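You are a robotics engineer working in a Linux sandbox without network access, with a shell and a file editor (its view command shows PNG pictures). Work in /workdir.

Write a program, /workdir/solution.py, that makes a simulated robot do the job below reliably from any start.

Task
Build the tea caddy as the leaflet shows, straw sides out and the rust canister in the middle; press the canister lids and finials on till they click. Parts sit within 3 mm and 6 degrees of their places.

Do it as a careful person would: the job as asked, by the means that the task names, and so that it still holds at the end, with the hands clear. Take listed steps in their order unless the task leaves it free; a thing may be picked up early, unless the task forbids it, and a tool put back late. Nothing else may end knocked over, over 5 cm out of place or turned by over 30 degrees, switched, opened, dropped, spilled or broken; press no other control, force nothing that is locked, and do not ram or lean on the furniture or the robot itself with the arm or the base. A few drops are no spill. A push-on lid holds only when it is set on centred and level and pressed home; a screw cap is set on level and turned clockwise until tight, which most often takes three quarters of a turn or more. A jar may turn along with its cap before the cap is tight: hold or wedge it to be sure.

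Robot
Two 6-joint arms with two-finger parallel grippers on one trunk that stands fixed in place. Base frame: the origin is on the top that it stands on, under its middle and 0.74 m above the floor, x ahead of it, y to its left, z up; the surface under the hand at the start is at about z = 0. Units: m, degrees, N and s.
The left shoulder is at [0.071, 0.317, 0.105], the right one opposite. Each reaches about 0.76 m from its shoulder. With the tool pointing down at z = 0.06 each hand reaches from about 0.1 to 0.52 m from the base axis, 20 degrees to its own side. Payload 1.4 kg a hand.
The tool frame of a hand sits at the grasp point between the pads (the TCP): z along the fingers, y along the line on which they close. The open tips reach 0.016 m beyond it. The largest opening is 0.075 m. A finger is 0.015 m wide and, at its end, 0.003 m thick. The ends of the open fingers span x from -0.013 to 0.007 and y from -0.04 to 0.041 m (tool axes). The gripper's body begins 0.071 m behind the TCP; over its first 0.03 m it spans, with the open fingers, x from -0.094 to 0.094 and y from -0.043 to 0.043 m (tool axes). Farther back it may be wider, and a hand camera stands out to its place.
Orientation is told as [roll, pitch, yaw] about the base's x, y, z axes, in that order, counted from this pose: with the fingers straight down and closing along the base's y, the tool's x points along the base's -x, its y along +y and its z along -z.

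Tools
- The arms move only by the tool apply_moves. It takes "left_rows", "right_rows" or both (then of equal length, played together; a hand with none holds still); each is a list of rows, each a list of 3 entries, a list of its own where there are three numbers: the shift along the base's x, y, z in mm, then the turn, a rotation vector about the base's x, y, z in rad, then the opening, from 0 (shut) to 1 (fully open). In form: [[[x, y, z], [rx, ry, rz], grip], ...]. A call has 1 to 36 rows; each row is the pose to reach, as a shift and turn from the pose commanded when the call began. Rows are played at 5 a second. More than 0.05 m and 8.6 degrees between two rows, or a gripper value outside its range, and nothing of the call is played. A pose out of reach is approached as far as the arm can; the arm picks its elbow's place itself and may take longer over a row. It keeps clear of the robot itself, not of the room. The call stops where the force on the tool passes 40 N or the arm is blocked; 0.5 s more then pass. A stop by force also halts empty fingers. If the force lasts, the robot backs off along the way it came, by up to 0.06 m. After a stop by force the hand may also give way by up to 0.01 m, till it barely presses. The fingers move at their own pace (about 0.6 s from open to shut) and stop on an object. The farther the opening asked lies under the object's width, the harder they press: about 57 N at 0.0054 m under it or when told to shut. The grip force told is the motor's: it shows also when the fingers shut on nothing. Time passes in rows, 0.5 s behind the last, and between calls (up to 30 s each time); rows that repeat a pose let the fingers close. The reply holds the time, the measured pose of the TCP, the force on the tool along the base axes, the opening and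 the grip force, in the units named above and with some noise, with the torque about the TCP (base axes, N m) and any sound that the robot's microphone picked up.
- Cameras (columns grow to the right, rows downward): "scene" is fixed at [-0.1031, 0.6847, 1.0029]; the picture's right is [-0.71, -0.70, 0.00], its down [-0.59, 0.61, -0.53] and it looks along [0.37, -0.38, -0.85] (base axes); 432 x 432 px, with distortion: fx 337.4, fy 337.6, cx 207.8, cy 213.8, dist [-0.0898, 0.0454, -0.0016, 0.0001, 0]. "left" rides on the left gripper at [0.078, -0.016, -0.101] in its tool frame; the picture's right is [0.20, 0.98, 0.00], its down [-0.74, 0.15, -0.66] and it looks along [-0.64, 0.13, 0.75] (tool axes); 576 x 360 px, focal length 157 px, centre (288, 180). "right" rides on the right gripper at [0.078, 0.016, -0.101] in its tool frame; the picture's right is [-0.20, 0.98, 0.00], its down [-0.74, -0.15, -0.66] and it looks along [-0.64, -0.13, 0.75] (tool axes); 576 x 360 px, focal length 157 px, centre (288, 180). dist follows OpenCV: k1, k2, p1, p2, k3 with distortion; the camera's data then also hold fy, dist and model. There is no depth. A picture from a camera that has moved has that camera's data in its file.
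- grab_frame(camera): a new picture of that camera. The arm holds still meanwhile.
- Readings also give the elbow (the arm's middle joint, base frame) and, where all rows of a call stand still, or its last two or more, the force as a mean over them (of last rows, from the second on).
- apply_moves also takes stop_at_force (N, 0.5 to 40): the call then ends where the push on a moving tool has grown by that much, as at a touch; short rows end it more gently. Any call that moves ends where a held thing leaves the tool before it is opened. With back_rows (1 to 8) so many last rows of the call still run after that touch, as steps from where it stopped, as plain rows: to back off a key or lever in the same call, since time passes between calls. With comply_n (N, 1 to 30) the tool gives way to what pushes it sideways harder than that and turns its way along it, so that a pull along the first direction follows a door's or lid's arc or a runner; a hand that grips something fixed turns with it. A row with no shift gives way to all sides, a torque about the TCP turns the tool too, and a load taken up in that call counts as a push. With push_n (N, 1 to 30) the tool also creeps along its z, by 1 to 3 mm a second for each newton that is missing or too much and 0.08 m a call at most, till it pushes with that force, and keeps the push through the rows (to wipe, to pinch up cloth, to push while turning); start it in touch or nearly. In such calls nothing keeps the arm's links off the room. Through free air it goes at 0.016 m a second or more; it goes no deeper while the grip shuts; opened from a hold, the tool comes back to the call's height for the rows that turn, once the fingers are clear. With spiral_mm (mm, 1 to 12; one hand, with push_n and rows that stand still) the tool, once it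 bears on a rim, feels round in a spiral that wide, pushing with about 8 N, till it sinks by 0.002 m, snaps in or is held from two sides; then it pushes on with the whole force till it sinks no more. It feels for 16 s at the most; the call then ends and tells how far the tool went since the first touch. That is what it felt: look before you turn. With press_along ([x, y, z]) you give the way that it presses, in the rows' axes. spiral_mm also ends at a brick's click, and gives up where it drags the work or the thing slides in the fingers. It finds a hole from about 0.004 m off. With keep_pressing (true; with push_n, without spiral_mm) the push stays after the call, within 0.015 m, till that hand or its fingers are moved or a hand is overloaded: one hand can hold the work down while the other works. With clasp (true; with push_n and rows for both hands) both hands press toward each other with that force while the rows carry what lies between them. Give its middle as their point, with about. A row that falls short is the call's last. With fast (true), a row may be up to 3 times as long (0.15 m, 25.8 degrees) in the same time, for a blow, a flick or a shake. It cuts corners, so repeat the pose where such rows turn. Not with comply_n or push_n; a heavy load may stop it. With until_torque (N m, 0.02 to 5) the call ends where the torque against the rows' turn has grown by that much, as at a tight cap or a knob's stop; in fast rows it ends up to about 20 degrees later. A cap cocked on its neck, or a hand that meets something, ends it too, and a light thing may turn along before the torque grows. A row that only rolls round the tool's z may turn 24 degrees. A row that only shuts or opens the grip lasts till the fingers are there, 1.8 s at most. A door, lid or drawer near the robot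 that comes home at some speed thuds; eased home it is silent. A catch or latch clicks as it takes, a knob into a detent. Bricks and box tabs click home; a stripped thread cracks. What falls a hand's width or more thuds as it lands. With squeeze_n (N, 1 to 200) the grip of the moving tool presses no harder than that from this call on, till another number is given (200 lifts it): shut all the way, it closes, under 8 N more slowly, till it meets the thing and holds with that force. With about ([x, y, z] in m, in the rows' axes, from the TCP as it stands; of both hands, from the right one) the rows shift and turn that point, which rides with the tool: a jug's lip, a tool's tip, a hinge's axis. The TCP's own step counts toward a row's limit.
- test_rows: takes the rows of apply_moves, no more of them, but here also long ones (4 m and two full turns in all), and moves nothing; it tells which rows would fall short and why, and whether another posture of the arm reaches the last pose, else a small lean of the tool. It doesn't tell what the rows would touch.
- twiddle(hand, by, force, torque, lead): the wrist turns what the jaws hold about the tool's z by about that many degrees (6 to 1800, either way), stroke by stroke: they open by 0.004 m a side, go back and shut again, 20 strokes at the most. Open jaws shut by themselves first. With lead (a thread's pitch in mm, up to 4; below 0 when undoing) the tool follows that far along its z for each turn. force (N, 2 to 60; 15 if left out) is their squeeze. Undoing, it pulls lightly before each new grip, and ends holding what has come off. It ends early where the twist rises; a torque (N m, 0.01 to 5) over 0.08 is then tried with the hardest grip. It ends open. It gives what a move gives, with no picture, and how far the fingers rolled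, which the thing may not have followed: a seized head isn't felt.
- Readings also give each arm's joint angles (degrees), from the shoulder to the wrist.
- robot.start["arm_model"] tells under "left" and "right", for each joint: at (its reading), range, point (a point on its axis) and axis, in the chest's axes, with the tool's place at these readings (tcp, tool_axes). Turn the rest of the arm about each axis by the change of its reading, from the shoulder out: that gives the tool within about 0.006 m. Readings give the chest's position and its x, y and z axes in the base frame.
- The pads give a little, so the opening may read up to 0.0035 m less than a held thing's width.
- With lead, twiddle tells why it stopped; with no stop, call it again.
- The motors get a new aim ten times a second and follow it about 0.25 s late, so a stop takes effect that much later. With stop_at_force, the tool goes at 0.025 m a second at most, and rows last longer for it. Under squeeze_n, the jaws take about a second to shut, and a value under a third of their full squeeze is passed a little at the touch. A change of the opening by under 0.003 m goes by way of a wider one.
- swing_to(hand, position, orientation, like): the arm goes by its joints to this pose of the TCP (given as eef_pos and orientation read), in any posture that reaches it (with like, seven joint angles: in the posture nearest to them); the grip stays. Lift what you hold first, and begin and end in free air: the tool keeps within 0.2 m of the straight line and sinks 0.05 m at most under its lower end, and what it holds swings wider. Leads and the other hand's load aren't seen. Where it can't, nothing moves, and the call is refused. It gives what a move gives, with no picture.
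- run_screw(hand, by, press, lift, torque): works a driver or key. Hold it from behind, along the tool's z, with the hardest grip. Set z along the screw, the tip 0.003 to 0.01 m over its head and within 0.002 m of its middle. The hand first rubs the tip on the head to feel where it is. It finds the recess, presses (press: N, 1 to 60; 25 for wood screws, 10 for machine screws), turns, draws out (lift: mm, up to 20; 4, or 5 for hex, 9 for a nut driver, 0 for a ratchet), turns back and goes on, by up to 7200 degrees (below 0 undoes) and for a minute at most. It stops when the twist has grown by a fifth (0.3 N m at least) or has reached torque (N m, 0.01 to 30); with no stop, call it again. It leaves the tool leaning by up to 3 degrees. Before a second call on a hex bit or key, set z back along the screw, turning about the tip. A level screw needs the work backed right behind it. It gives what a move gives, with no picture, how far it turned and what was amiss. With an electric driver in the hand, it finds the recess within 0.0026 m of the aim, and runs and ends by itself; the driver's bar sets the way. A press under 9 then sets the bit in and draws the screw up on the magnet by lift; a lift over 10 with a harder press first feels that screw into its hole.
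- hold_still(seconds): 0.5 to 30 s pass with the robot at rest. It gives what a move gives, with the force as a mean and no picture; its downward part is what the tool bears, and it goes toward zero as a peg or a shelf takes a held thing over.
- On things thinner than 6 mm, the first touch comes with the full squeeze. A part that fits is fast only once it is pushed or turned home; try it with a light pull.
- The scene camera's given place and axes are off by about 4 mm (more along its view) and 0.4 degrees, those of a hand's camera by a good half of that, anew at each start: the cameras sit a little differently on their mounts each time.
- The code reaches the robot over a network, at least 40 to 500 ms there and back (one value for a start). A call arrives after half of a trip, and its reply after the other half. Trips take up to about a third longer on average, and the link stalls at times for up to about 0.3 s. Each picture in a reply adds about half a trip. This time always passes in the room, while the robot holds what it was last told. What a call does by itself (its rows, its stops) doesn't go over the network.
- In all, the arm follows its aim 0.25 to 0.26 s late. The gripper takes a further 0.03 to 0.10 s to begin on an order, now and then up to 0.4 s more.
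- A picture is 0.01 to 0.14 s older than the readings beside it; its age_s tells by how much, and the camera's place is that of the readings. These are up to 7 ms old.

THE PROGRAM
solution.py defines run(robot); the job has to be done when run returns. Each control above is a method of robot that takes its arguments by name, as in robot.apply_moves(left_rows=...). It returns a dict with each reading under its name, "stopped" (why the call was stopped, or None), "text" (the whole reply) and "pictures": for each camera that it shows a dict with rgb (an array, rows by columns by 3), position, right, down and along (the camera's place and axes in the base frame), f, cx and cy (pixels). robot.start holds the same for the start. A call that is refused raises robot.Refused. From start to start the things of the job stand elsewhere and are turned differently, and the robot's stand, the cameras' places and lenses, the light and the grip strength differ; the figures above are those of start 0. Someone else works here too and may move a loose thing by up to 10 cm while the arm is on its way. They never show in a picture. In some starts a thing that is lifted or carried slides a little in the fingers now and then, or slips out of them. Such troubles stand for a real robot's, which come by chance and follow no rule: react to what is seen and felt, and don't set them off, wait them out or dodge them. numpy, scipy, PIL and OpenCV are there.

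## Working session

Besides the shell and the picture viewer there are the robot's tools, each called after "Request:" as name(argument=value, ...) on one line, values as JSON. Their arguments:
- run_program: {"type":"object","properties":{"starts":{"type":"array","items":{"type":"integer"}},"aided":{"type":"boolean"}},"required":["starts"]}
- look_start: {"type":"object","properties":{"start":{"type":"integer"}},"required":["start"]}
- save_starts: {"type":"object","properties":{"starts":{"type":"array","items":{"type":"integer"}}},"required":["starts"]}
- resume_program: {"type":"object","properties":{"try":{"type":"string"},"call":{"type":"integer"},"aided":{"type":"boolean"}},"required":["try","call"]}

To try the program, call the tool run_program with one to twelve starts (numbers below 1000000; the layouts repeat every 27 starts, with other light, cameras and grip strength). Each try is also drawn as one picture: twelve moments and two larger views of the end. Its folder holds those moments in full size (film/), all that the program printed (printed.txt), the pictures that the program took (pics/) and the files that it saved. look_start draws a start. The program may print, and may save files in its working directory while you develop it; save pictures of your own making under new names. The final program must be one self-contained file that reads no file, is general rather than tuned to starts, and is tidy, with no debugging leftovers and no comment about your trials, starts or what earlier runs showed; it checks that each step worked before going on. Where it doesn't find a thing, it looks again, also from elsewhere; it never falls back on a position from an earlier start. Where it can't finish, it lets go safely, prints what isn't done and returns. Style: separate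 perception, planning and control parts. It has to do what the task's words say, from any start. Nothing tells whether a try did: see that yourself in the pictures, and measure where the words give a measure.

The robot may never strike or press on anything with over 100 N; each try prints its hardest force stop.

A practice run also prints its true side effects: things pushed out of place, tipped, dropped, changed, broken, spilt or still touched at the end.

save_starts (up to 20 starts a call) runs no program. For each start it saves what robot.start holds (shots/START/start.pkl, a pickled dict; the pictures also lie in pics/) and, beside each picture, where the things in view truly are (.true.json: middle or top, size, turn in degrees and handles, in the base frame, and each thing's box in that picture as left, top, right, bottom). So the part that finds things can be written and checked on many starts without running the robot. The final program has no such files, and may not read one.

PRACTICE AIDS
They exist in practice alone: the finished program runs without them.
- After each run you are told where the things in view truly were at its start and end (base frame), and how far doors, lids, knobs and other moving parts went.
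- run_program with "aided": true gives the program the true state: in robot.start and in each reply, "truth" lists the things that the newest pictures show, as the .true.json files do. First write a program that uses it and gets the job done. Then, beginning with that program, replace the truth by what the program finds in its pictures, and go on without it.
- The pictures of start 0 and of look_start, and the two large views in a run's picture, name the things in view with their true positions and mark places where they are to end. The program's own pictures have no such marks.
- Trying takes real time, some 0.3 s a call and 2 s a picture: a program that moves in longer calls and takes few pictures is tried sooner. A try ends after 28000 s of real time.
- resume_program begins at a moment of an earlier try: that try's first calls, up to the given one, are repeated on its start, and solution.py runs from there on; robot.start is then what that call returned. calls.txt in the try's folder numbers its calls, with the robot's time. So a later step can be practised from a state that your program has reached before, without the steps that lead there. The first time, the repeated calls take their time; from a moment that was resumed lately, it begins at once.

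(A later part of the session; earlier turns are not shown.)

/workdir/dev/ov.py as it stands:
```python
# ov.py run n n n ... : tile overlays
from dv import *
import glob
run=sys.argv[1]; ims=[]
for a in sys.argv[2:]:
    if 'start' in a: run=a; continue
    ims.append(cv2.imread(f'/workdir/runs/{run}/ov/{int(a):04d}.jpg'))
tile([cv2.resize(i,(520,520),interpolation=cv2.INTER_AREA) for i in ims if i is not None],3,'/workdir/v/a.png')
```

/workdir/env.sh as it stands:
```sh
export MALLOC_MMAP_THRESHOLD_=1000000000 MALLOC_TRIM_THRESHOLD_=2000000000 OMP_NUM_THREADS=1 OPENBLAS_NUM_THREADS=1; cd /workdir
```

```bash
cd /workdir; . env.sh; cat src/d_see.py; cat dev/lg.sh; cat dev/st.py
```

```text
# =============================================================================
# Perception: pictures, and how well a shape's edges lie on them
# =============================================================================

def sample(image, pixels):
    flat = pixels.reshape(len(pixels), -1, 2).astype(np.float32)
    values = cv2.remap(image, flat[..., 0], flat[..., 1], cv2.INTER_LINEAR, borderMode=cv2.BORDER_REPLICATE)
    return values.reshape(pixels.shape[:-1] + image.shape[2:])


def tint_of(rgb):
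    """Red against blue and green against both, whatever the brightness; and the brightness, weighed less."""
    red, green, blue = np.moveaxis(rgb, -1, 0)
    warm, leafy, total = red - blue, 2 * green - red - blue, red + green + blue + 12
    scale = np.hypot(warm, leafy) + 0.25 * total
    return np.stack([warm / scale, leafy / scale, 0.2 * np.log(total)], -1)


class Picture:
    """A hand camera's picture, balanced so that the table is grey, with that hand's reading."""

    def __init__(self, shot, hand):
        self.hand, self.reading, self.agreement = hand, hand.reading, 0
        self.focal, self.middle = shot["f"], np.array([shot["cx"], shot["cy"]]) - 0.5
        rgb = shot["rgb"].astype(np.float32)
        pixels = rgb[::4, ::4].reshape(-1, 3)
        shares = pixels / (pixels.sum(1, keepdims=True) + 1e-6)
        shares, grey = shares[(pixels.sum(1) > 150) & (pixels.max(1) < 235)], hand.grey
        for width in (0.09, 0.05, 0.025, 0.015):
            close = shares[np.linalg.norm(shares - grey, axis=1) < width]
            grey = np.median(close, axis=0) if len(close) > 300 else grey
        self.grey, self.image = grey, rgb / (3 * grey).astype(np.float32)
        self.tint = tint_of(self.image)
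        self.extent = np.array(rgb.shape[1::-1])

    def project(self, points):
        return points[..., :2] / np.maximum(points[..., 2:], 1e-3) * self.focal + self.middle

    def rays(self, pixels):
        return unit(np.concatenate([(pixels - self.middle) / self.focal, np.ones(pixels.shape[:-1] + (1,))], -1))

    def shows(self, points, border=3):
        pixels = self.project(points)
        return (points[..., 2] > 0.02) & (pixels > border).all(-1) & (pixels < self.extent - 1 - border).all(-1)

    def owners(self, placed, stride):
        """For every so manyth pixel, which of the (pose, shape) pairs the camera should see there; -1 for none."""
        grid = np.stack(np.meshgrid(*(np.arange(0, n, stride) for n in self.extent)), -1)
        rays = self.rays(grid).reshape(-1, 3) @ self.camera[:3, :3].T
        return cast(self.camera[:3, 3], rays, placed)[3].reshape(grid.shape[:2])

    def repeats(self, earlier, region):
        """Whether the pattern inside a region lies just where it lay in an earlier picture."""
        rows, columns = np.nonzero(cv2.erode(region.astype(np.uint8), np.ones((5, 5)), borderValue=0))
        old, new = (np.dstack(np.gradient(cv2.GaussianBlur(p.tint, (0, 0), 1.2), axis=(0, 1))) for p in (earlier, self))
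        still, *shifted = (unit(old[rows, columns].ravel()) @ unit(new[rows + i, columns + j].ravel())
                           for i, j in itertools.product((0, -2, 2), repeat=2))
        return still > max(0.5, max(shifted) + 0.06)

    def likeness(self, stuffs):
        """How much each pixel looks like one of these stuffs, from 0 to 1."""
        depth = np.linalg.norm(self.tint[..., :2], axis=-1)
        if PAPER in stuffs:
            light = self.image.mean(-1)
            table = np.median(light[(depth < 0.1) & (light > 70)])
            return np.clip((light - table) / (min(1.6 * table, 245) - table) * 3 - 1.5, 0, 1)
        nearest = (self.tint[..., :2] @ unit(TINTS[list(stuffs), :2]).T.astype(np.float32)).max(-1) / (depth + 1e-6)
        return np.clip((depth - 0.12) / 0.1, 0, 1) * np.clip((nearest - 0.88) / 0.08, 0, 1)


class Outline:
    """Points on the edges of one thing that a camera should see, with the stuff on either side."""
    NOISE = 0.4

    def __init__(self, picture, camera, placed, index, spacing=2.5):
        pose, shape = placed[index]
        view = inverse(camera) @ pose
        eye = inverse(view)[:3, 3]
        edges = [(*edge, np.full(len(edge[0]), number)) for number, solid in enumerate(shape.solids) if solid.traced
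                 for edge in solid.edges(eye, spacing * max(size(solid.centre - eye), 0.1) / picture.focal)]
        points, tangents, solids = (np.concatenate(column) for column in zip(*edges))
        spots = apply(view, points)
        pixels = picture.project(spots)
        runs = picture.project(apply(view, points + 1e-4 * tangents)) - pixels
        keep = picture.shows(spots) & (np.linalg.norm(runs, axis=1) * spots[:, 2] > 2.5e-5 * picture.focal)
        points, solids, spots, pixels, runs = (a[keep] for a in (points, solids, spots, pixels, runs))
        normals = unit(runs[:, ::-1] * (-1, 1))
        rays = picture.rays(np.concatenate([pixels + k * normals for k in (0, -0.8, 0.8)])) @ camera[:3, :3].T
        depth, stuff, facing, owner = (a.reshape(3, len(points), *a.shape[1:]) for a in cast(camera[:3, 3], rays, placed))
        reach, own = np.linalg.norm(spots, axis=1), owner[1:] == index
        keep = (depth[0] > reach - 1.2 * MM) & own.any(0) & (own | (depth[1:] > reach - 2 * MM)).all(0)
        keep &= (stuff[1] != stuff[2]) | ((facing[1] * facing[2]).sum(1) < 0.7) | (abs(depth[1] - depth[2]) > 6 * MM)
        self.picture, self.points, self.normals, self.solids = picture, points[keep], normals[keep], solids[keep]
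        self.stuffs, self.outward = stuff[1:, keep], (own[0] * 1.0 - own[1])[keep]
        self.change = TINTS[self.stuffs[1]] - TINTS[self.stuffs[0]]
        self.bold = np.linalg.norm(self.change, axis=1) > 0.15

    def __len__(self):
        return len(self.points)

    def slopes(self, view):
        """How far each point moves across its edge, in pixels, for a step in the thing's own axes."""
        spots = apply(view, self.points)
        pull = np.c_[self.normals, -(self.normals * spots[:, :2]).sum(1) / spots[:, 2]]
        pull = pull * (self.picture.focal / spots[:, 2:]) @ view[:3, :3]
        return np.c_[pull, np.cross(self.points, pull)]

    def match(self, view, reach):
        """Looks across each edge for a step of the right colours: how far off it lies, and how clear it is."""
        picture, normals = self.picture, self.normals[:, None]
        span = np.ceil(np.max(reach)) + 2.5
        offsets = np.arange(-span, span + 0.1, 0.5)
        line = picture.project(apply(view, self.points))[:, None] + offsets[:, None] * normals
        colours = sum(sample(picture.image, line + k * normals[..., ::-1] * (1, -1)) for k in (-1, 0, 1)) / 3
        steps = colours[:, 2:] - colours[:, :-2]
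        strength = np.sqrt(steps.mean(-1) ** 2 + 3 * steps.var(-1))
        before, here, after, offsets = strength[:, 2:-4], strength[:, 3:-3], strength[:, 4:-2], offsets[4:-4]
        tints = tint_of(colours)
        change, wanted = tints[:, 8:] - tints[:, :-8], self.change[:, None]
        fits = np.where(self.bold[:, None],
                        np.clip(2 * (change * wanted).sum(-1) / ((wanted ** 2).sum(-1) + 1e-6), 0, 1),
                        0.7 * np.clip(1.3 - 3 * np.linalg.norm(change[..., :2], axis=-1), 0, 1))
        far = offsets / np.reshape(reach, (-1, 1))
        score = (here >= before) * (here > after) * here / (here + 8) * fits * np.exp(-far ** 2 / 2) * (abs(far) < 1.2)
        best = np.arange(len(score)), score.argmax(1)
        a, b, c = before[best], here[best], after[best]
        clear = score[best] * (score[best] > 0.12)
        return (offsets[best[1]] + 0.25 * (a - c) / np.minimum(a - 2 * b + c, -1e-6)) * (clear > 0), clear

    def contrast(self, views, width):
        """For many views at once: how well the colours on both sides of the edges agree, from 0 to about 1."""
        chosen = np.flatnonzero(self.bold)
        chosen = chosen[::1 + len(chosen) // 120]
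        spots = self.points[chosen] @ views[:, :3, :3].transpose(0, 2, 1) + views[:, None, :3, 3]
        pixels, side, wanted = self.picture.project(spots), width * self.normals[chosen], self.change[chosen]
        change = sample(self.picture.tint, pixels + side) - sample(self.picture.tint, pixels - side)
        square = (wanted ** 2).sum(1)
        astray = abs(change[..., 0] * wanted[:, 1] - change[..., 1] * wanted[:, 0]) / square
        return (np.clip((change * wanted).sum(-1) / square, -0.5, 0.8) - np.clip(astray - 0.2, 0, 0.4)).mean(1) / 0.8

    def blur(self, view, doubt):
        """How far off, in pixels, the edges may be for this covariance of the thing's pose."""
        slopes = self.slopes(view)
        return float(np.sqrt(np.percentile((slopes @ doubt * slopes).sum(1), 80)))

    def fit(self, view, doubt, step, reaches, glare):
        """Draws the outline onto the picture, where the thing may look larger or smaller by `glare` pixels all round.

        Gives the step, the information gained and the share of edges met.
        """
        for reach in reaches:
            now = view @ stepped(step)
            offsets, clear = self.match(now, reach)
            slopes = np.c_[self.slopes(now), self.outward]
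            misses, offsets = offsets, offsets + slopes[:, :6] @ step
            for tolerance in (reach, 0.5 * reach, 0.3 * reach):
                weights = clear / (1 + (misses / tolerance) ** 2) / (self.NOISE ** 2 * (1 + len(self) / 40))
                normal, pull = slopes.T @ (slopes * weights[:, None]), slopes.T @ (weights * offsets)
                swell = normal[6] / (normal[6, 6] + glare ** -2)
                information = (normal - np.outer(swell, normal[6]))[:6, :6]
                step = doubt @ np.linalg.solve(information @ doubt + np.eye(6), (pull - swell * pull[6])[:6])
                grown = pull[6] / (normal[6, 6] + glare ** -2) - swell[:6] @ step
                misses = offsets - slopes @ np.r_[step, grown]
        return step, information, float(((clear > 0.15) & (abs(misses) < 0.9))[self.bold].mean())


def covariance(pose, spread, axes=None):
    """The covariance, in a pose's own axes, of these deviations along other axes (else the base's, at the pose)."""
    slopes = np.linalg.solve(in_axes(pose), in_axes(upright(*pose[:3, 3]) if axes is None else axes))
    return slopes @ np.diag(spread ** 2) @ slopes.T


def stepped(steps):
    """The poses that steps in a thing's own axes lead to."""
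    steps = np.asarray(steps)
    poses = np.zeros(steps.shape[:-1] + (4, 4))
    poses[..., :3, :3] = Rotation.from_rotvec(steps[..., 3:]).as_matrix()
    poses[..., :3, 3], poses[..., 3, 3] = steps[..., :3], 1
    return poses


def grope(sights, doubt, blur, count=500):
    """Searches, by narrowing random draws, for the step that lays (outline, view) pairs best on their pictures."""
    draws = np.random.default_rng(0)
    root, best, spread = np.linalg.cholesky(doubt), np.zeros(6), 1.3 * np.eye(6)
    for width in np.geomspace(np.clip(blur / 2, 2, 7), 1.5, 4):
        tries = best + np.vstack([np.zeros(6), draws.normal(size=(count, 6)) @ spread.T])
        poses = stepped(tries @ root.T)
        scores = np.average([outline.contrast(view @ poses, width) for outline, view in sights], axis=0,
                            weights=[np.sqrt(outline.bold.sum()) for outline, _ in sights])
        order = np.argsort(0.002 * (tries ** 2).sum(1) - scores)
        best, around = tries[order[0]], tries[order[1:20]] - tries[order[0]]
        spread, count = np.linalg.cholesky(around.T @ around / 25 + 1e-6 * np.eye(6)), 250
    return root @ best, float(scores[order[0]])
# lg.sh run pattern: filtered log
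sed -e 's/ | \(left\|right\) joints allow[^/]*//' -e 's/\.0, /,/g' -e 's/array//g' /workdir/runs/$1/log.txt | grep -E "${2:-.}" | cut -c1-${3:-190}
# st.py run... : one line per run: per move (kind:pecks) and troubles
import sys,re
for run in sys.argv[1:]:
    L=open(f'/workdir/runs/{run}/log.txt').read().split('\n'); out=[]; cur=None
    for l in L:
        if l.startswith('move') and "'" in l:
            k=l.split("'"); cur=[k[1][0]+'.'+k[3].split()[-1][:4]+('~' if 'relay' in l else '')+re.search(r'lean (\d+)',l).group(1),0]; out.append(cur)
        elif cur and ' stuck ' in l: cur[1]+=1
        elif re.search('TROUBLE|jammed|slid down|DROP|found|slipped|shifted|skip|halted|looking|GAVE|Error|astray|recoloured|flipped|undone',l): out.append(['['+re.sub(r'\s+',' ',l)[:110]+']',0])
    cp=[l for l in L if l.startswith('==')]
    print(run,' '.join(a+(':%d'%b if b else '') for a,b in out),cp[-1] if cp else '','\n')
```

```bash
cd /workdir; . env.sh; bash dev/lg.sh 023_start39 '^(3[5-9][0-9]|4[0-5][0-9]) |^move|^==' 210 | sed -n '1,200p' | awk '/checkpoint 3[3-9]/{f=1} f' | head -90
```

```text
== checkpoint 332 t=513 cpu=88 real=622
move ('left', 'post', ([634,673,  0.0]), 'to', ([300, 80,  0.0]), 'relay', 'cost 13.8 lean 60')
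353 press 0   err [ 1.7 -0.9 -0.3 -0.2 -0.4  0.0] F [0 0 1] w 23.0
354 seated    err [ 1.8 -1.4 -0.6 -0.2 -0.2  0.1] F [0 0 1] w 23.0 seen True 0.93/0.86/0/n113 Sin [44.5  0.7 36.4] sd [0.9 0.4 0.2] pl True
355 opened    err [0.0 0.0 0.0 0.0 0.0 0.0] F [0 1 0] w 31.3
357 left      err [0.0 0.0 0.0 0.0 0.0 0.0] F [ 1  0 -4] w 31.3 seen True 0.91/0.85/1/n139
357 off seat [ 2.2 -1.6 -1.3 -0.1 -0.0 -0.4]
== checkpoint 357 t=562 cpu=101 real=691
move ('left', 'post', ([302, 78,  0.0]), 'to', ([257,186, 18.0]), '', 'cost 0.2 lean 5')
360 above     err [0.0 0.0 0.0 0.0 0.0 0.0] F [0 0 1] w 38.4 seen True 0.99/0.97/0/n131
362 take      err [ 1.7 -0.1 -1.0  0.1 -0.0 -0.1] F [-1  0  1] w 38.4 seen True 1.00/0.96/0/n154
364 take0     err [ 0.1  0.4  0.6 -0.1 -0.3  0.0] F [-2  1  1] w 38.4 seen True 0.95/0.89/1/n185 miss canister lid
365 gripped   err [-0.0  0.6  0.7 -0.1 -0.2  0.0] F [-2  1  0] w 23.0
368 lifted    err [0.0 0.0 0.0 0.0 0.0 0.0] F [ 0 -1 -1] w 23.0 seen True 0.93/0.78/2/n142 in [ 3.3 -0.3 45.7] sd [0.4 0.2 0.4] pl True
370 above     err [0.0 0.0 0.0 0.0 0.0 0.0] F [-3  1 -2] w 23.0 seen True 0.83/0.56/0/n94 in [ 3.3 -0.3 45.7] sd [0.4 0.2 0.4] pl True
373 entry     err [-0.0  0.7 -0.5  0.1  0.1  0.2] F [ 2 -1  2] w 23.0 seen True 0.85/0.55/0/n89 in [ 3.3 -0.3 45.7] sd [0.4 0.2 0.3] pl True
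373 entry2    err [-0.0  0.7  0.5  0.1  0.1  0.2] F [ 2 -1  2] w 23.0 seen True 0.85/0.55/0/n89 in [ 3.3 -0.3 45.7] sd [0.4 0.2 0.3] pl True
374 down 78.3 err [ 0.4  0.3 -5.5 -0.0 -0.2  0.1] F [1 1 0] w 23.0
375 entry2    err [ 0.7 -0.8  0.8 -0.0 -0.2 -0.0] F [1 1 1] w 23.0
376 down 56.3 err [ 0.7 -0.2 -0.6 -0.2 -0.6 -0.0] F [ 3 -3  7] w 23.0
377 press 3   err [ 0.4 -0.0 53.2 -0.0 -0.3 -0.0] F [ 0 -1  1] w 23.0
378 down 3    err [-0.0  0.1  3.0  0.1  0.3 -0.1] F [ 0 -1  2] w 23.0
379 down -2   err [ 0.1 -0.0 -0.4 -0.1 -0.1 -0.0] F [ 1 -1  2] w 23.0
380 press 0   err [ 0.0 -0.1 -0.4 -0.1 -0.1 -0.1] F [2 0 1] w 23.0
381 seated    err [-0.4 -0.3 -0.2 -0.0 -0.1 -0.2] F [2 0 1] w 23.0 seen True 0.68/0.37/0/n56 in [ 3.3 -0.3 45.6] sd [0.4 0.2 0.3] pl True
382 opened    err [0.0 0.0 0.0 0.0 0.0 0.0] F [-1 -1  0] w 31.3
384 left      err [0.0 0.0 0.0 0.0 0.0 0.0] F [-2  1 -1] w 31.3 seen True 0.68/0.57/8/n25
384 off seat [-1.4 -8.2 -1.8 -0.3  2.2  3.0]
== checkpoint 384 t=596 cpu=106 real=742
move ('left', 'post', ([256,178, 16.0]), 'to', ([257,186, 18.0]), '', 'cost 0.2 lean 5')
387 above     err [0.0 0.0 0.0 0.0 0.0 0.0] F [-1  2  0] w 37.8 seen True 0.67/0.62/1/n45
389 take      err [ 1.0  0.7  1.1 -0.0  0.0  0.2] F [-1  1 -1] w 37.8 seen True 0.77/0.62/0/n62
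391 take0     err [-5.3  4.6 -3.0  0.9  1.2  0.4] F [ 0  1 -1] w 37.8 seen True 0.67/0.62/0/n82 miss rust canister
396 gripped   err [ 0.1  1.8  1.3  0.7 -0.1 -0.1] F [0 0 0] w 23.3
399 lifted    err [0.0 0.0 0.0 0.0 0.0 0.0] F [-1  0 -2] w 23.3 seen True 0.70/0.57/2/n64 Sin [ 2.9 -0.3 46.1] sd [0.7 0.3 0.5] pl False miss plinth,post,canister lid,teal canister
401 shifted? plinth True
401 above     err [0.0 0.0 0.0 0.0 0.0 0.0] F [0 0 1] w 23.3 seen True 0.76/0.44/0/n76 in [ 2.7 -0.3 46.0] sd [0.6 0.2 0.5] pl True
403 above     err [0.0 0.0 0.0 0.0 0.0 0.0] F [-1  0 -2] w 23.3 seen True 0.74/0.45/0/n88 in [ 2.6 -0.2 46.0] sd [0.5 0.2 0.5] pl True
406 entry     err [-0.5 -1.0 -0.3  0.0 -0.1  0.0] F [ 0 -1  0] w 23.3 seen True 0.88/0.58/0/n89 in [ 2.6 -0.2 45.9] sd [0.4 0.2 0.5] pl True
409 entry2    err [-0.0 -0.0  0.5 -0.0 -0.0 -0.0] F [-1  0  0] w 23.3
410 down 78.3 err [-0.6  0.3 -5.3 -0.0 -0.0  0.0] F [ 2 -1  2] w 23.3
411 entry2    err [-1.6  0.8 -1.2 -0.0 -0.0 -0.0] F [0 0 1] w 23.3
412 down 56.3 err [-0.6  0.2 -5.0  0.1  0.3  0.0] F [1 0 1] w 23.3
413 down 3    err [-0.7  0.1  3.7 -0.2  0.0  0.1] F [0 0 0] w 23.3
414 down -2   err [-0.9 -0.1 -0.5 -0.2 -0.1 -0.0] F [0 0 4] w 23.3
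415 press 0   err [-0.9 -0.2 -0.4 -0.3 -0.1  0.0] F [1 0 0] w 23.3
416 seated    err [-0.9 -0.2 -0.4 -0.2 -0.0  0.1] F [1 0 0] w 23.3 seen True 0.64/0.30/0/n61 in [ 2.6 -0.2 45.9] sd [0.4 0.2 0.4] pl True
417 opened    err [0.0 0.0 0.0 0.0 0.0 0.0] F [-1  0 -3] w 31.3
419 left      err [0.0 0.0 0.0 0.0 0.0 0.0] F [-2  2 -2] w 31.3 seen True 0.56/0.62/8/n39
419 off seat [-0.1 -8.2 -1.7 -0.8  1.6  3.6]
== checkpoint 419 t=638 cpu=113 real=819
move ('left', 'post', ([265,162, 16.0]), 'to', ([265,170, 18.0]), '', 'cost 0.2 lean 5')
422 above     err [0.0 0.0 0.0 0.0 0.0 0.0] F [-1  0  0] w 38.3 seen True 0.76/0.57/0/n42
424 take      err [0.6 0.5 0.5 0.2 0.0 0.1] F [0 0 1] w 38.3 seen True 0.64/0.61/0/n50
426 take0     err [-3.0  2.8 -3.5  0.8  1.0 -0.4] F [1 1 2] w 38.3 seen True 0.67/0.52/0/n69
428 gripped   err [ 0.2  2.7  1.4  0.7 -0.7 -0.0] F [ 2  2 -1] w 23.0
431 lifted    err [0.0 0.0 0.0 0.0 0.0 0.0] F [ 0 -1 -1] w 23.0 seen True 0.68/0.58/4/n73 Sin [ 4.0 -0.1 45.0] sd [0.7 0.3 0.5] pl True
433 shifted? plinth True
433 above     err [0.0 0.0 0.0 0.0 0.0 0.0] F [0 0 1] w 23.0 seen True 0.76/0.46/1/n86 in [ 3.7 -0.1 44.8] sd [0.6 0.3 0.5] pl True
435 above     err [0.0 0.0 0.0 0.0 0.0 0.0] F [ 0  1 -1] w 23.0 seen True 0.83/0.58/0/n95 in [ 3.6 -0.0 44.8] sd [0.5 0.3 0.5] pl True
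438 entry     err [ 1.5 -0.3 -0.1 -0.2 -0.3  0.0] F [ 2 -1  1] w 23.0 seen True 0.82/0.59/0/n92 in [ 3.5  0.0 44.7] sd [0.5 0.2 0.4] pl True
439 entry2    err [ 0.4 -0.2  0.5 -0.0 -0.1 -0.0] F [-1  0  0] w 23.0
440 down 78.3 err [ 0.1 -0.0 -6.2 -0.1  0.1  0.1] F [1 0 2] w 23.0
441 entry2    err [ 0.2  0.1  0.2 -0.1  0.1  0.1] F [ 2 -1  2] w 23.0
442 down 56.3 err [-0.7  0.2 -5.5 -0.1  0.3  0.1] F [ 0 -1  0] w 23.0
443 down 3    err [-0.6  0.1  3.6 -0.1  0.3  0.0] F [-3  2 -2] w 23.0
444 down -2   err [-0.6 -0.1 -0.6 -0.2  0.3  0.1] F [ 3 -1  2] w 23.0
445 press 0   err [-0.6 -0.1 -0.5 -0.2  0.3  0.1] F [2 0 0] w 23.0
446 seated    err [-1.1 -0.3 -0.4 -0.1  0.2  0.1] F [2 0 0] w 23.0 seen True 0.68/0.38/0/n59 in [ 3.4  0.0 44.6] sd [0.4 0.2 0.4] pl True
447 opened    err [0.0 0.0 0.0 0.0 0.0 0.0] F [1 0 1] w 31.1
449 left      err [0.0 0.0 0.0 0.0 0.0 0.0] F [-3  0 -3] w 31.1 seen True 0.71/0.19/0/n24
449 off seat [-1.0 -0.4 -0.2  0.1  0.1  0.4]
== checkpoint 449 t=675 cpu=120 real=886
move ('left', 'long panel', ([384,460,  5.0]), 'to', ([338,269, 18.0]), '', 'cost 0.3 lean 5')
452 above     err [0.0 0.0 0.0 0.0 0.0 0.0] F [-1 -1  0] w 19.3 seen True 0.96/0.73/0/n106
454 take      err [-0.7  2.8 -0.3  0.3 -0.3  0.3] F [2 1 0] w 19.3 seen True 0.98/0.79/0/n110
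457 take0     err [ 0.5  0.2  4.0  0.0 -0.0 -0.1] F [-1  1  2] w 19.3 seen True 0.88/0.66/0/n139
459 gripped   err [ 0.5 -0.3  0.6  0.0  0.1 -0.0] F [0 0 1] w 4.1
== checkpoint 477 t=711 cpu=125 real=938
move ('left', 'long panel', ([423,456,  5.0]), 'to', ([350,170, 18.0]), '', 'cost 1.7 lean 5')
== checkpoint 505 t=748 cpu=130 real=990
move ('left', 'short panel', ([304,467,  5.0]), 'to', ([264,210, 18.0]), '', 'cost 2.6 lean 5')
== checkpoint 534 t=782 cpu=133 real=1032
move ('left', 'short panel', ([344,463,  5.0]), 'to', ([423,229, 18.0]), '', 'cost 2.9 lean 10')
== checkpoint 574 t=831 cpu=138 real=1096
move ('left', 'collar', ([225,-19, -1.0]), 'to', ([344,219, 78.0]), '', 'cost 0.0 lean 0')
== checkpoint 601 t=863 cpu=142 real=1137
move ('left', 'finial', ([314,122, -0.0]), 'to', ([270,160, 88.0]), '', 'cost 2.2 lean 5')
== checkpoint 626 t=895 cpu=150 real=1183
move ('left', 'finial', ([500,131, -0.0]), 'to', ([429,179, 88.0]), '', 'cost 2.1 lean 10')
```

```bash
cd /workdir; . env.sh; python dev/ov.py 023_start39 381 384 387 391 419 449
```

```text
(no output)
```

View /workdir/v/a.png

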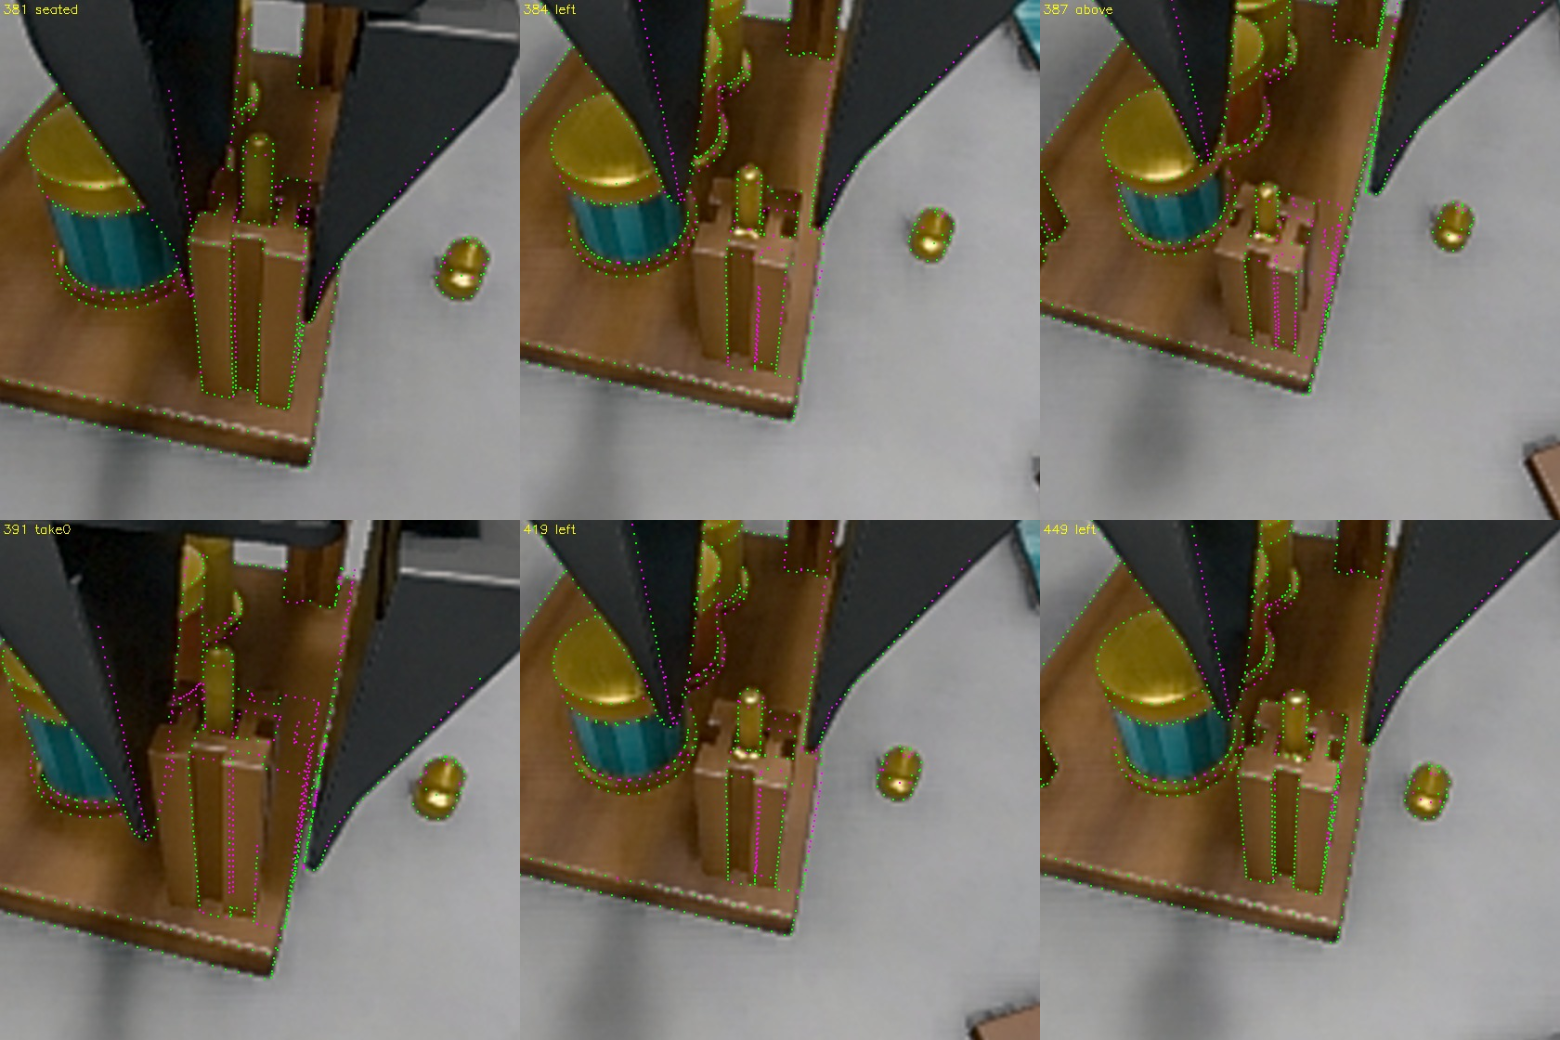

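```bash
cd /workdir; . env.sh; python dev/st.py 023_start38 023_start41; bash dev/lg.sh 023_start38 . 200 | awk '/finial/{f=1} f' | grep -E 'move|above|take|gripped|lifted|TROUBLE|seated|shifted|found' | head -60
```

```text
023_start38 [26 found 23] l.cani0:1 l.cani5 l.cani0 r.lid~0 l.lid0:3 r.lid~0 l.lid0 r.lid~5 l.lid0 l.post5 l.post10 l.post20 l.post5:1 l.post20 [431 halted None row 1 (row 1: the arm would meet the robot's body; short by 0.006 m and 0.0 degrees)] [431 TROUBLE the left arm was stopped] l.post20 [437 halted None row 1 (row 1: the arm would meet the robot's body; short by 0.005 m and 0.0 degrees)] [437 TROUBLE the left arm was stopped] l.post25 [438 halted None row 17 (row 17: the arm would meet the robot's body; short by 0.003 m and 9.0 degrees)] [438 TROUBLE the left arm was stopped on its way] l.post10 [442 halted None row 2 (row 2: the arm would meet the robot's body; short by 0.004 m and 1.0 degrees)] [444 halted None row 1 (row 1: the arm would meet the robot's body; short by 0.004 m and 1.0 degrees)] [445 halted None row 1 (row 1: the arm would meet the robot's body; short by 0.009 m and 0.0 degrees)] [445 TROUBLE the left arm was stopped] r.post~35 [455 shifted? post False] [455 shifted? post False] l.post5 l.pane5 l.pane5 l.pane5 l.pane~0 l.pane5 l.coll0 l.fini5 l.fini25 l.fini30:20 [875 TROUBLE the finial does not go in] l.fini5:2 l.fini~70 l.fini45 [955 shifted? finial False] [955 shifted? finial False] [959 TROUBLE the finial is not where it was] [966 found again finial at [220.5 58.3 0.2] from [247.5 27.2]] l.fini5 l.lid10 [undone []] == checkpoint 1014 t=1579 cpu=258 real=2320 

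023_start41 [26 found 23] l.cani30 l.cani5:20 [214 TROUBLE the rust canister does not go in] l.cani0 l.cani0 l.lid0:7 r.lid~0 l.lid0:1 r.lid~0 l.lid0 l.post10 l.post15 l.post15:1 l.post25:2 [573 slipped? True] l.pane10 l.pane5 l.pane5 l.pane5 l.coll5 l.fini5 l.fini10 l.fini5 l.fini5 l.lid20 [undone []] == checkpoint 855 t=1360 cpu=183 real=1852 

30 above     err [0.0 0.0 0.0 0.0 0.0 0.0] F [0 0 0] w 55.3 seen True 0.89/0.91/3/n118 miss finial
32 take      err [-1.1 -1.7  0.7  0.1  0.1 -0.1] F [ 0 -1  1] w 55.3 seen True 0.80/0.63/0/n133 miss finial
35 take0     err [ 0.3 -1.1  1.5 -0.1  0.3 -0.1] F [3 1 3] w 55.3 seen True 0.73/0.49/0/n168 miss finial
37 gripped   err [ 0.2  0.6  1.0 -0.0 -0.1 -0.1] F [-1 -1  0] w 39.5
40 lifted    err [0.0 0.0 0.0 0.0 0.0 0.0] F [6 3 0] w 39.5 seen True 0.76/0.43/4/n137 Sin [-0.5  0.0 32.0] sd [0.4 0.5 0.6] pl None
42 above     err [0.0 0.0 0.0 0.0 0.0 0.0] F [ 1 -1  0] w 39.5 seen True 0.88/0.71/0/n155 in [-0.5 -0.0 31.9] sd [0.3 0.3 0.5] pl True
58 seated    err [ 0.1  0.1 -0.4 -0.0  0.2 -0.2] F [-1  1  0] w 39.5 seen True 0.77/0.54/0/n134 in [-0.2 -0.1 31.6] sd [0.2 0.2 0.4] pl True
move ('left', 'rust canister', ([243,758, -0.0]), 'to', ([319,268, 18.0]), '', 'cost 1.1 lean 5')
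64 above     err [0.0 0.0 0.0 0.0 0.0 0.0] F [1 2 1] w 55.0 seen True 0.82/0.76/3/n124
66 take      err [ 0.3  0.8  0.1  0.3  0.2 -0.1] F [0 0 0] w 55.0 seen True 0.83/0.76/2/n133
68 take0     err [ 2.4 -1.2  1.5 -0.1  0.1 -0.3] F [ 5 10  1] w 55.0 seen True 0.88/0.58/2/n142
70 gripped   err [-0.3 -0.3 -0.8 -0.2  0.0  0.0] F [0 1 0] w 39.4
73 lifted    err [0.0 0.0 0.0 0.0 0.0 0.0] F [ 1  1 -1] w 39.4 seen True 0.80/0.57/5/n135 Sin [-1.9 -0.1 32.4] sd [0.6 0.6 0.7] pl True
75 above     err [0.0 0.0 0.0 0.0 0.0 0.0] F [5 0 3] w 39.3 seen True 0.76/0.54/0/n133 in [-1.9 -0.1 32.4] sd [0.3 0.4 0.6] pl True
85 seated    err [-0.3  0.6  1.8  0.5 -0.2  0.1] F [0 0 0] w 38.9 seen True 0.51/0.42/0/n116 in [-1.6 -0.2 34.5] sd [0.2 0.4 0.6] pl True
move ('left', 'golden canister', ([445,576, -0.0]), 'to', ([315,315, 18.0]), '', 'cost 0.6 lean 0')
92 above     err [0.0 0.0 0.0 0.0 0.0 0.0] F [-1 -1 -1] w 54.8 seen True 0.78/0.79/1/n82
94 take      err [ 0.2 -1.8  2.1  0.1  0.0 -0.1] F [-3 -3  0] w 54.8 seen True 0.92/0.83/0/n86
96 take0     err [ 0.4  0.1  2.6 -0.1  0.1 -0.0] F [-3 -3  0] w 54.8 seen True 0.92/0.85/0/n108
98 gripped   err [ 0.3 -0.3 -1.1 -0.0  0.1  0.0] F [-1 -1  0] w 38.9
101 lifted    err [0.0 0.0 0.0 0.0 0.0 0.0] F [-2 -1 -2] w 38.9 seen True 0.79/0.64/0/n97 Sin [-0.3 -0.0 31.0] sd [0.5 0.3 0.6] pl True
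103 above     err [0.0 0.0 0.0 0.0 0.0 0.0] F [1 1 1] w 38.9 seen True 0.84/0.73/0/n91 Sin [-0.3  0.0 30.8] sd [0.3 0.4 0.6] pl True miss teal canister
110 seated    err [ 0.0  0.0 -0.7  0.1 -0.1 -0.1] F [-1  2  0] w 38.9 seen True 0.83/0.48/0/n59 in [-0.2  0.0 30.7] sd [0.2 0.3 0.5] pl True miss rust canister
move ('right', 'canister lid', ([ 446,-197,   0.0]), 'to', ([ 340,-100,   0.0]), 'relay', 'cost 3.6 lean 0')
117 above     err [0.0 0.0 0.0 0.0 0.0 0.0] F [-1 -1  0] w 55.9 seen True 1.00/0.97/0/n38
119 take      err [ 0.3  0.5 -1.0  0.0 -0.2 -0.0] F [-1  0  0] w 55.9 seen True 1.00/0.99/2/n56
121 take0     err [1.1 0.7 2.5 0.0 0.0 0.1] F [2 0 0] w 55.9 seen True 0.99/1.00/1/n67
125 gripped   err [ 1.6  0.0  1.0 -0.0 -0.2  0.0] F [ 0 -1  0] w 41.9
128 lifted    err [0.0 0.0 0.0 0.0 0.0 0.0] F [-2  0 -1] w 41.9 seen True 0.94/0.89/2/n63 Sin [ 1.0  0.2 17.7] sd [0.6 0.3 0.7] pl None
130 above     err [0.0 0.0 0.0 0.0 0.0 0.0] F [2 1 0] w 41.9 seen True 0.97/0.82/0/n63 Sin [ 1.0  0.1 17.7] sd [0.4 0.3 0.7] pl True
135 seated    err [-2.0  0.2 -0.3  0.1  0.2  0.0] F [2 1 2] w 41.9 seen True 0.98/0.84/0/n63 in [ 1.0  0.2 17.7] sd [0.4 0.3 0.7] pl True
move ('left', 'canister lid', ([ 338,-100,   0.0]), 'to', ([323,222, 55.0]), '', 'cost 0.6 lean 0')
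143 above     err [0.0 0.0 0.0 0.0 0.0 0.0] F [ 1 -1  1] w 56.1 seen True 0.93/0.87/0/n41
145 take      err [0.7 1.8 0.0 0.1 0.1 0.4] F [ 2 -2  0] w 56.1 seen True 1.00/0.94/0/n54
147 take0     err [-1.3  3.7 -1.0  0.7  0.7  0.0] F [0 0 2] w 55.8 seen True 0.96/0.69/0/n67
150 gripped   err [-0.4  1.1 -1.3  0.2  0.2 -0.1] F [-1  2  0] w 41.6
153 lifted    err [0.0 0.0 0.0 0.0 0.0 0.0] F [-1  4 -2] w 41.6 seen True 0.78/0.60/1/n58 Sin [ 0.6 -0.2 16.3] sd [0.3 0.4 0.6] pl None
155 above     err [0.0 0.0 0.0 0.0 0.0 0.0] F [ 1 -1  1] w 41.6 seen True 0.96/0.77/0/n47 Sin [ 0.7 -0.2 16.5] sd [0.4 0.3 0.7] pl True
189 seated    err [ 0.7 -0.0 -0.8  0.2 -0.2 -0.4] F [ 1 -1  0] w 41.6 seen True 0.78/0.55/0/n54 in [ 0.7  0.0 16.2] sd [0.3 0.3 0.6] pl True
move ('right', 'canister lid', ([ 346,-200,   0.0]), 'to', ([ 340,-100,   0.0]), 'relay', 'cost 3.6 lean 0')
196 above     err [0.0 0.0 0.0 0.0 0.0 0.0] F [-1 -1  0] w 55.7 seen True 1.00/0.94/1/n37
198 take      err [0.7 0.9 0.6 0.0 0.0 0.2] F [1 0 2] w 55.7 seen True 1.00/1.00/0/n55
200 take0     err [ 0.6  1.0  1.4 -0.0  0.1  0.2] F [1 0 2] w 55.7 seen True 1.00/0.99/0/n67
202 gripped   err [ 0.3  0.7 -0.3  0.1 -0.1 -0.1] F [2 0 0] w 41.3
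205 lifted    err [0.0 0.0 0.0 0.0 0.0 0.0] F [-4 -2 -2] w 41.3 seen True 0.97/0.90/1/n60 Sin [ 0.4  0.1 17.1] sd [0.6 0.3 0.7] pl None
207 above     err [0.0 0.0 0.0 0.0 0.0 0.0] F [-1 -2  0] w 41.3 seen True 0.98/0.86/0/n60 in [ 0.4  0.1 17.1] sd [0.4 0.3 0.6] pl True
212 seated    err [-1.6  1.1 -0.5  0.2 -0.2  0.1] F [0 0 0] w 41.3 seen True 1.00/0.87/0/n60 in [ 0.3  0.2 17.2] sd [0.4 0.3 0.6] pl True
move ('left', 'canister lid', ([338,-99,  0.0]), 'to', ([316,315, 55.0]), '', 'cost 0.6 lean 0')
220 above     err [0.0 0.0 0.0 0.0 0.0 0.0] F [0 1 0] w 56.4 seen True 0.97/0.88/0/n37
222 take      err [-1.6  1.3  1.4  0.2 -0.5 -0.1] F [-1  2  0] w 56.4 seen True 0.98/0.97/1/n50
225 take0     err [-1.3 -0.8  1.8  0.2  0.1 -0.1] F [ 0 -1  0] w 56.4 seen True 0.97/0.76/1/n64
230 gripped   err [-0.6 -0.5  0.3  0.1 -0.1 -0.5] F [-1  0  1] w 41.7
233 lifted    err [0.0 0.0 0.0 0.0 0.0 0.0] F [-3  4 -2] w 41.7 seen True 0.86/0.66/1/n58 Sin [-0.6 -0.2 18.2] sd [0.4 0.4 0.6] pl None
235 above     err [0.0 0.0 0.0 0.0 0.0 0.0] F [ 2 -1  1] w 41.7 seen True 0.89/0.75/0/n45 Sin [-0.6 -0.2 18.4] sd [0.4 0.3 0.7] pl True
243 seated    err [-0.4  0.2 -0.8 -0.2 -0.1  0.0] F [1 1 2] w 41.7 seen True 0.90/0.35/0/n39 Sin [-0.6 -0.2 18.0] sd [0.4 0.3 0.7] pl True miss golden canister
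move ('right', 'canister lid', ([ 496,-273,   0.0]), 'to', ([ 340,-100,   0.0]), 'relay', 'cost 3.7 lean 5')
250 above     err [0.0 0.0 0.0 0.0 0.0 0.0] F [5 0 2] w 56.5 seen True 1.00/1.00/2/n40
252 take      err [ 1.1  0.6  0.1  0.3 -0.3  0.0] F [0 0 1] w 56.5 seen True 1.00/1.00/0/n53
254 take0     err [-0.5  0.4  1.5  0.3 -0.2  0.1] F [0 0 0] w 56.5 seen True 1.00/1.00/1/n62
255 gripped   err [-1.3  0.3  0.8  0.1  0.1  0.1] F [-3  0  1] w 41.3
```

```bash
cd /workdir; . env.sh; bash dev/lg.sh 023_start38 . 200 | awk '$1>=735 && $1<=790 || ($1>=930 && $1<=970)' | grep -v '^move' | cut -c1-185; python dev/ov.py 023_start38 $(bash dev/lg.sh 023_start38 'take0|lifted|above|entry ' | awk '$1>=735 && $1<=770{print $1}' | head -6)
```

```text
735 down 8.3  err [-0.4  0.3 -0.6  0.2 -0.6 -0.1] F [-2  0  6] w 13.4
736 press 3   err [-0.8  0.5  7.7  0.2 -0.6 -0.2] F [ 2 -2  4] w 13.4
737 stuck     err [ 0.0  0.7 -0.3  0.3 -0.7 -0.1] F [ 2 -2  4] w 13.4 seen True 0.72/0.48/0/n25 in [ 6.7 -0.2 20.8] sd [0.5 0.2 0.3] pl True
740 entry     err [-0.6  0.9 -0.9  0.2  0.6  0.2] F [ 1  0 -1] w 13.4 seen True 0.70/0.43/0/n27 in [ 6.7 -0.2 20.8] sd [0.6 0.2 0.3] pl True
742 entry2    err [-0.5  0.4 -0.1 -0.1  0.0  0.0] F [1 0 1] w 13.4
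743 down 8.3  err [-0.7  0.2 -0.7  0.0 -0.5 -0.0] F [-1  0  5] w 13.4
744 press 3   err [-1.1  0.5  7.5  0.2 -0.6  0.0] F [0 0 3] w 13.4
745 stuck     err [-0.2  0.4 -0.1  0.2 -0.5 -0.1] F [0 0 3] w 13.4 seen True 0.68/0.40/0/n25 in [ 6.8 -0.2 20.8] sd [0.6 0.2 0.3] pl True
748 entry     err [ 0.6  1.5 -1.3  0.0  0.3  0.0] F [-3 -1 -4] w 13.4 seen True 0.57/0.24/0/n23 in [ 6.8 -0.2 20.7] sd [0.5 0.2 0.3] pl True
749 entry2    err [ 0.3  0.6  0.8  0.0 -0.2  0.2] F [0 2 2] w 13.4
750 down 8.3  err [ 0.1  0.0 -0.3  0.2 -0.5  0.0] F [0 0 4] w 13.4
751 press 3   err [ 0.1  0.4  8.1  0.2 -0.3  0.1] F [0 1 2] w 13.4
752 stuck     err [ 0.3  0.2  0.0  0.3 -0.2 -0.0] F [0 1 2] w 13.4 seen True 0.50/0.35/0/n22 in [ 6.8 -0.2 20.7] sd [0.5 0.2 0.3] pl True
755 entry     err [ 0.8  1.4  1.3 -0.0 -0.1  0.0] F [1 2 0] w 13.4 seen True 0.68/0.44/0/n28 in [ 6.8 -0.2 20.7] sd [0.6 0.2 0.3] pl True
756 entry2    err [ 0.3  0.7  0.2 -0.0 -0.1 -0.1] F [-1  1  0] w 13.4
757 down 8.3  err [ 0.5  0.0 -0.4 -0.0 -0.4 -0.1] F [-1  1  6] w 13.4
758 press 3   err [ 0.0  0.4  8.0  0.2 -0.4  0.2] F [0 0 3] w 13.4
759 stuck     err [ 0.7  0.2  0.0  0.3 -0.3  0.1] F [0 0 3] w 13.4 seen True 0.72/0.46/0/n25 in [ 6.9 -0.2 20.7] sd [0.5 0.2 0.3] pl True miss finial
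762 entry     err [ 0.1  0.7 -1.1  0.1  0.4  0.0] F [-1 -2 -3] w 13.4 seen True 0.57/0.31/0/n23 in [ 6.9 -0.2 20.7] sd [0.5 0.2 0.3] pl True
762 entry2    err [ 0.1  0.7 -0.1  0.1  0.4  0.0] F [-1 -2 -3] w 13.4 seen True 0.57/0.31/0/n23 in [ 6.9 -0.2 20.7] sd [0.5 0.2 0.3] pl True
763 down 8.3  err [-0.6 -0.4 -0.5  0.3 -0.3  0.1] F [-2 -1  5] w 13.4
764 press 3   err [-0.8 -0.5  7.8  0.4 -0.2  0.1] F [0 1 3] w 13.4
765 stuck     err [-0.2  0.1 -0.0  0.4 -0.3  0.1] F [0 1 3] w 13.4 seen True 0.55/0.37/0/n22 in [ 6.9 -0.2 20.7] sd [0.5 0.2 0.3] pl True
768 entry     err [-0.3  0.6  0.7  0.1  0.1 -0.0] F [1 0 1] w 13.4 seen True 0.70/0.43/0/n27 in [ 6.9 -0.2 20.7] sd [0.5 0.2 0.3] pl True
769 entry2    err [-0.1 -0.0 -0.6 -0.1  0.1 -0.0] F [1 0 2] w 13.4
770 down 8.3  err [ 0.0 -0.4 -0.5  0.3 -0.6  0.1] F [-1  0  4] w 13.4
771 press 3   err [-0.2 -0.3  7.9  0.3 -0.5 -0.0] F [0 1 3] w 13.4
772 stuck     err [ 0.3 -0.3  0.0  0.4 -0.5 -0.0] F [0 1 3] w 13.4 seen True 0.62/0.43/0/n26 in [ 6.9 -0.2 20.7] sd [0.5 0.2 0.3] pl True
775 above     err [0.0 0.0 0.0 0.0 0.0 0.0] F [1 1 1] w 13.4 seen True 0.79/0.54/0/n28 in [ 6.9 -0.2 20.7] sd [0.5 0.3 0.3] pl True
778 entry     err [-1.0 -0.5 -0.3 -0.1  0.1  0.2] F [0 0 1] w 13.4 seen True 0.75/0.38/0/n28 in [ 6.9 -0.2 20.7] sd [0.5 0.3 0.3] pl True
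779 entry2    err [ 0.4 -0.7 -0.4 -0.2 -0.1 -0.3] F [0 0 1] w 13.4
780 down 8.3  err [-0.1  0.7 -0.3  0.3 -0.8  0.2] F [-1  0  5] w 13.4
781 press 3   err [-0.5  0.7  8.0  0.3 -0.9  0.2] F [0 0 4] w 13.4
782 stuck     err [ 0.2  0.8  0.3  0.3 -1.0  0.3] F [0 0 4] w 13.4 seen True 0.72/0.53/0/n25 in [ 6.9 -0.2 20.7] sd [0.5 0.2 0.2] pl True
785 entry     err [-0.3  0.4 -0.8 -0.2 -0.1  0.0] F [-2 -1  0] w 13.4 seen True 0.79/0.54/0/n28 Sin [ 6.8 -0.2 20.6] sd [0.5 0.4 0.3] pl True
785 entry2    err [-0.3  0.4  0.2 -0.2 -0.1  0.0] F [-2 -1  0] w 13.4 seen True 0.79/0.54/0/n28 Sin [ 6.8 -0.2 20.6] sd [0.5 0.4 0.3] pl True
786 down 8.3  err [-0.1 -0.0 -0.3 -0.1 -0.4 -0.2] F [0 2 5] w 13.5
787 press 3   err [-0.3  0.2  8.1  0.2 -0.5 -0.1] F [1 0 3] w 13.5
788 stuck     err [ 0.6  0.4  0.2  0.2 -0.7  0.0] F [1 0 3] w 13.5 seen True 0.81/0.55/0/n26 in [ 6.8 -0.2 20.6] sd [0.4 0.4 0.3] pl True
932 take0     err [ 0.2 -0.3  3.3  0.0 -0.1 -0.1] F [ 0 -1  0] w 28.5 seen True 0.62/0.71/2/n32
934 gripped   err [-0.5 -0.2 -0.2  0.0  0.2  0.0] F [-2 -1  0] w 13.9
937 lifted    err [0.0 0.0 0.0 0.0 0.0 0.0] F [ 0  0 -2] w 13.9 seen True 0.68/0.49/1/n22 Sin [-6.2 -0.1 14.6] sd [0.8 0.6 0.7] pl None
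939 above     err [0.0 0.0 0.0 0.0 0.0 0.0] F [ 1 -1  2] w 13.9 seen True 0.75/0.73/0/n20 Sin [-6.1 -0.2 14.9] sd [0.5 0.5 0.6] pl None miss finial
943 press 0   err [-0.0  0.4 -0.3  0.1  0.0 -0.1] F [ 0 -1  0] w 13.9
944 seated    err [-0.4  0.4 -0.5 -0.0 -0.0 -0.1] F [ 0 -1  0] w 13.9 seen True 0.71/0.62/0/n21 in [-6.2 -0.3 14.9] sd [0.6 0.5 0.6] pl None miss post
945 opened    err [0.0 0.0 0.0 0.0 0.0 0.0] F [0 0 0] w 21.7
947 left      err [0.0 0.0 0.0 0.0 0.0 0.0] F [ 0  0 -1] w 21.7 seen True 0.87/0.95/2/n38 miss post
947 off seat [-0.2  0.6 -0.4  0.0 -0.0  1.7]
950 above     err [0.0 0.0 0.0 0.0 0.0 0.0] F [0 0 0] w 28.6 seen True 0.90/0.99/2/n31
952 take      err [ 2.2  1.0 -0.8  0.0  0.2  0.1] F [0 0 2] w 28.6 seen True 0.54/0.75/2/n24 miss finial
955 shifted? finial False
955 shifted? finial False
955 bare 0.000 best 0.50
955 take0     err [-23.2  25.8   2.2   0.3   0.2  -0.8] F [0 0 1] w 28.6 seen False 0.43/0.57/0/n21 miss finial
958 gripped   err [ 0.7  0.6  0.2 -0.0  0.1  0.2] F [-1  0 -1] w 0.0
959 TROUBLE the finial is not where it was
966 found again finial at [220.5  58.3   0.2] from [247.5  27.2]
969 above     err [0.0 0.0 0.0 0.0 0.0 0.0] F [0 0 0] w 27.9 seen True 1.00/1.00/0/n22 miss short panel
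```

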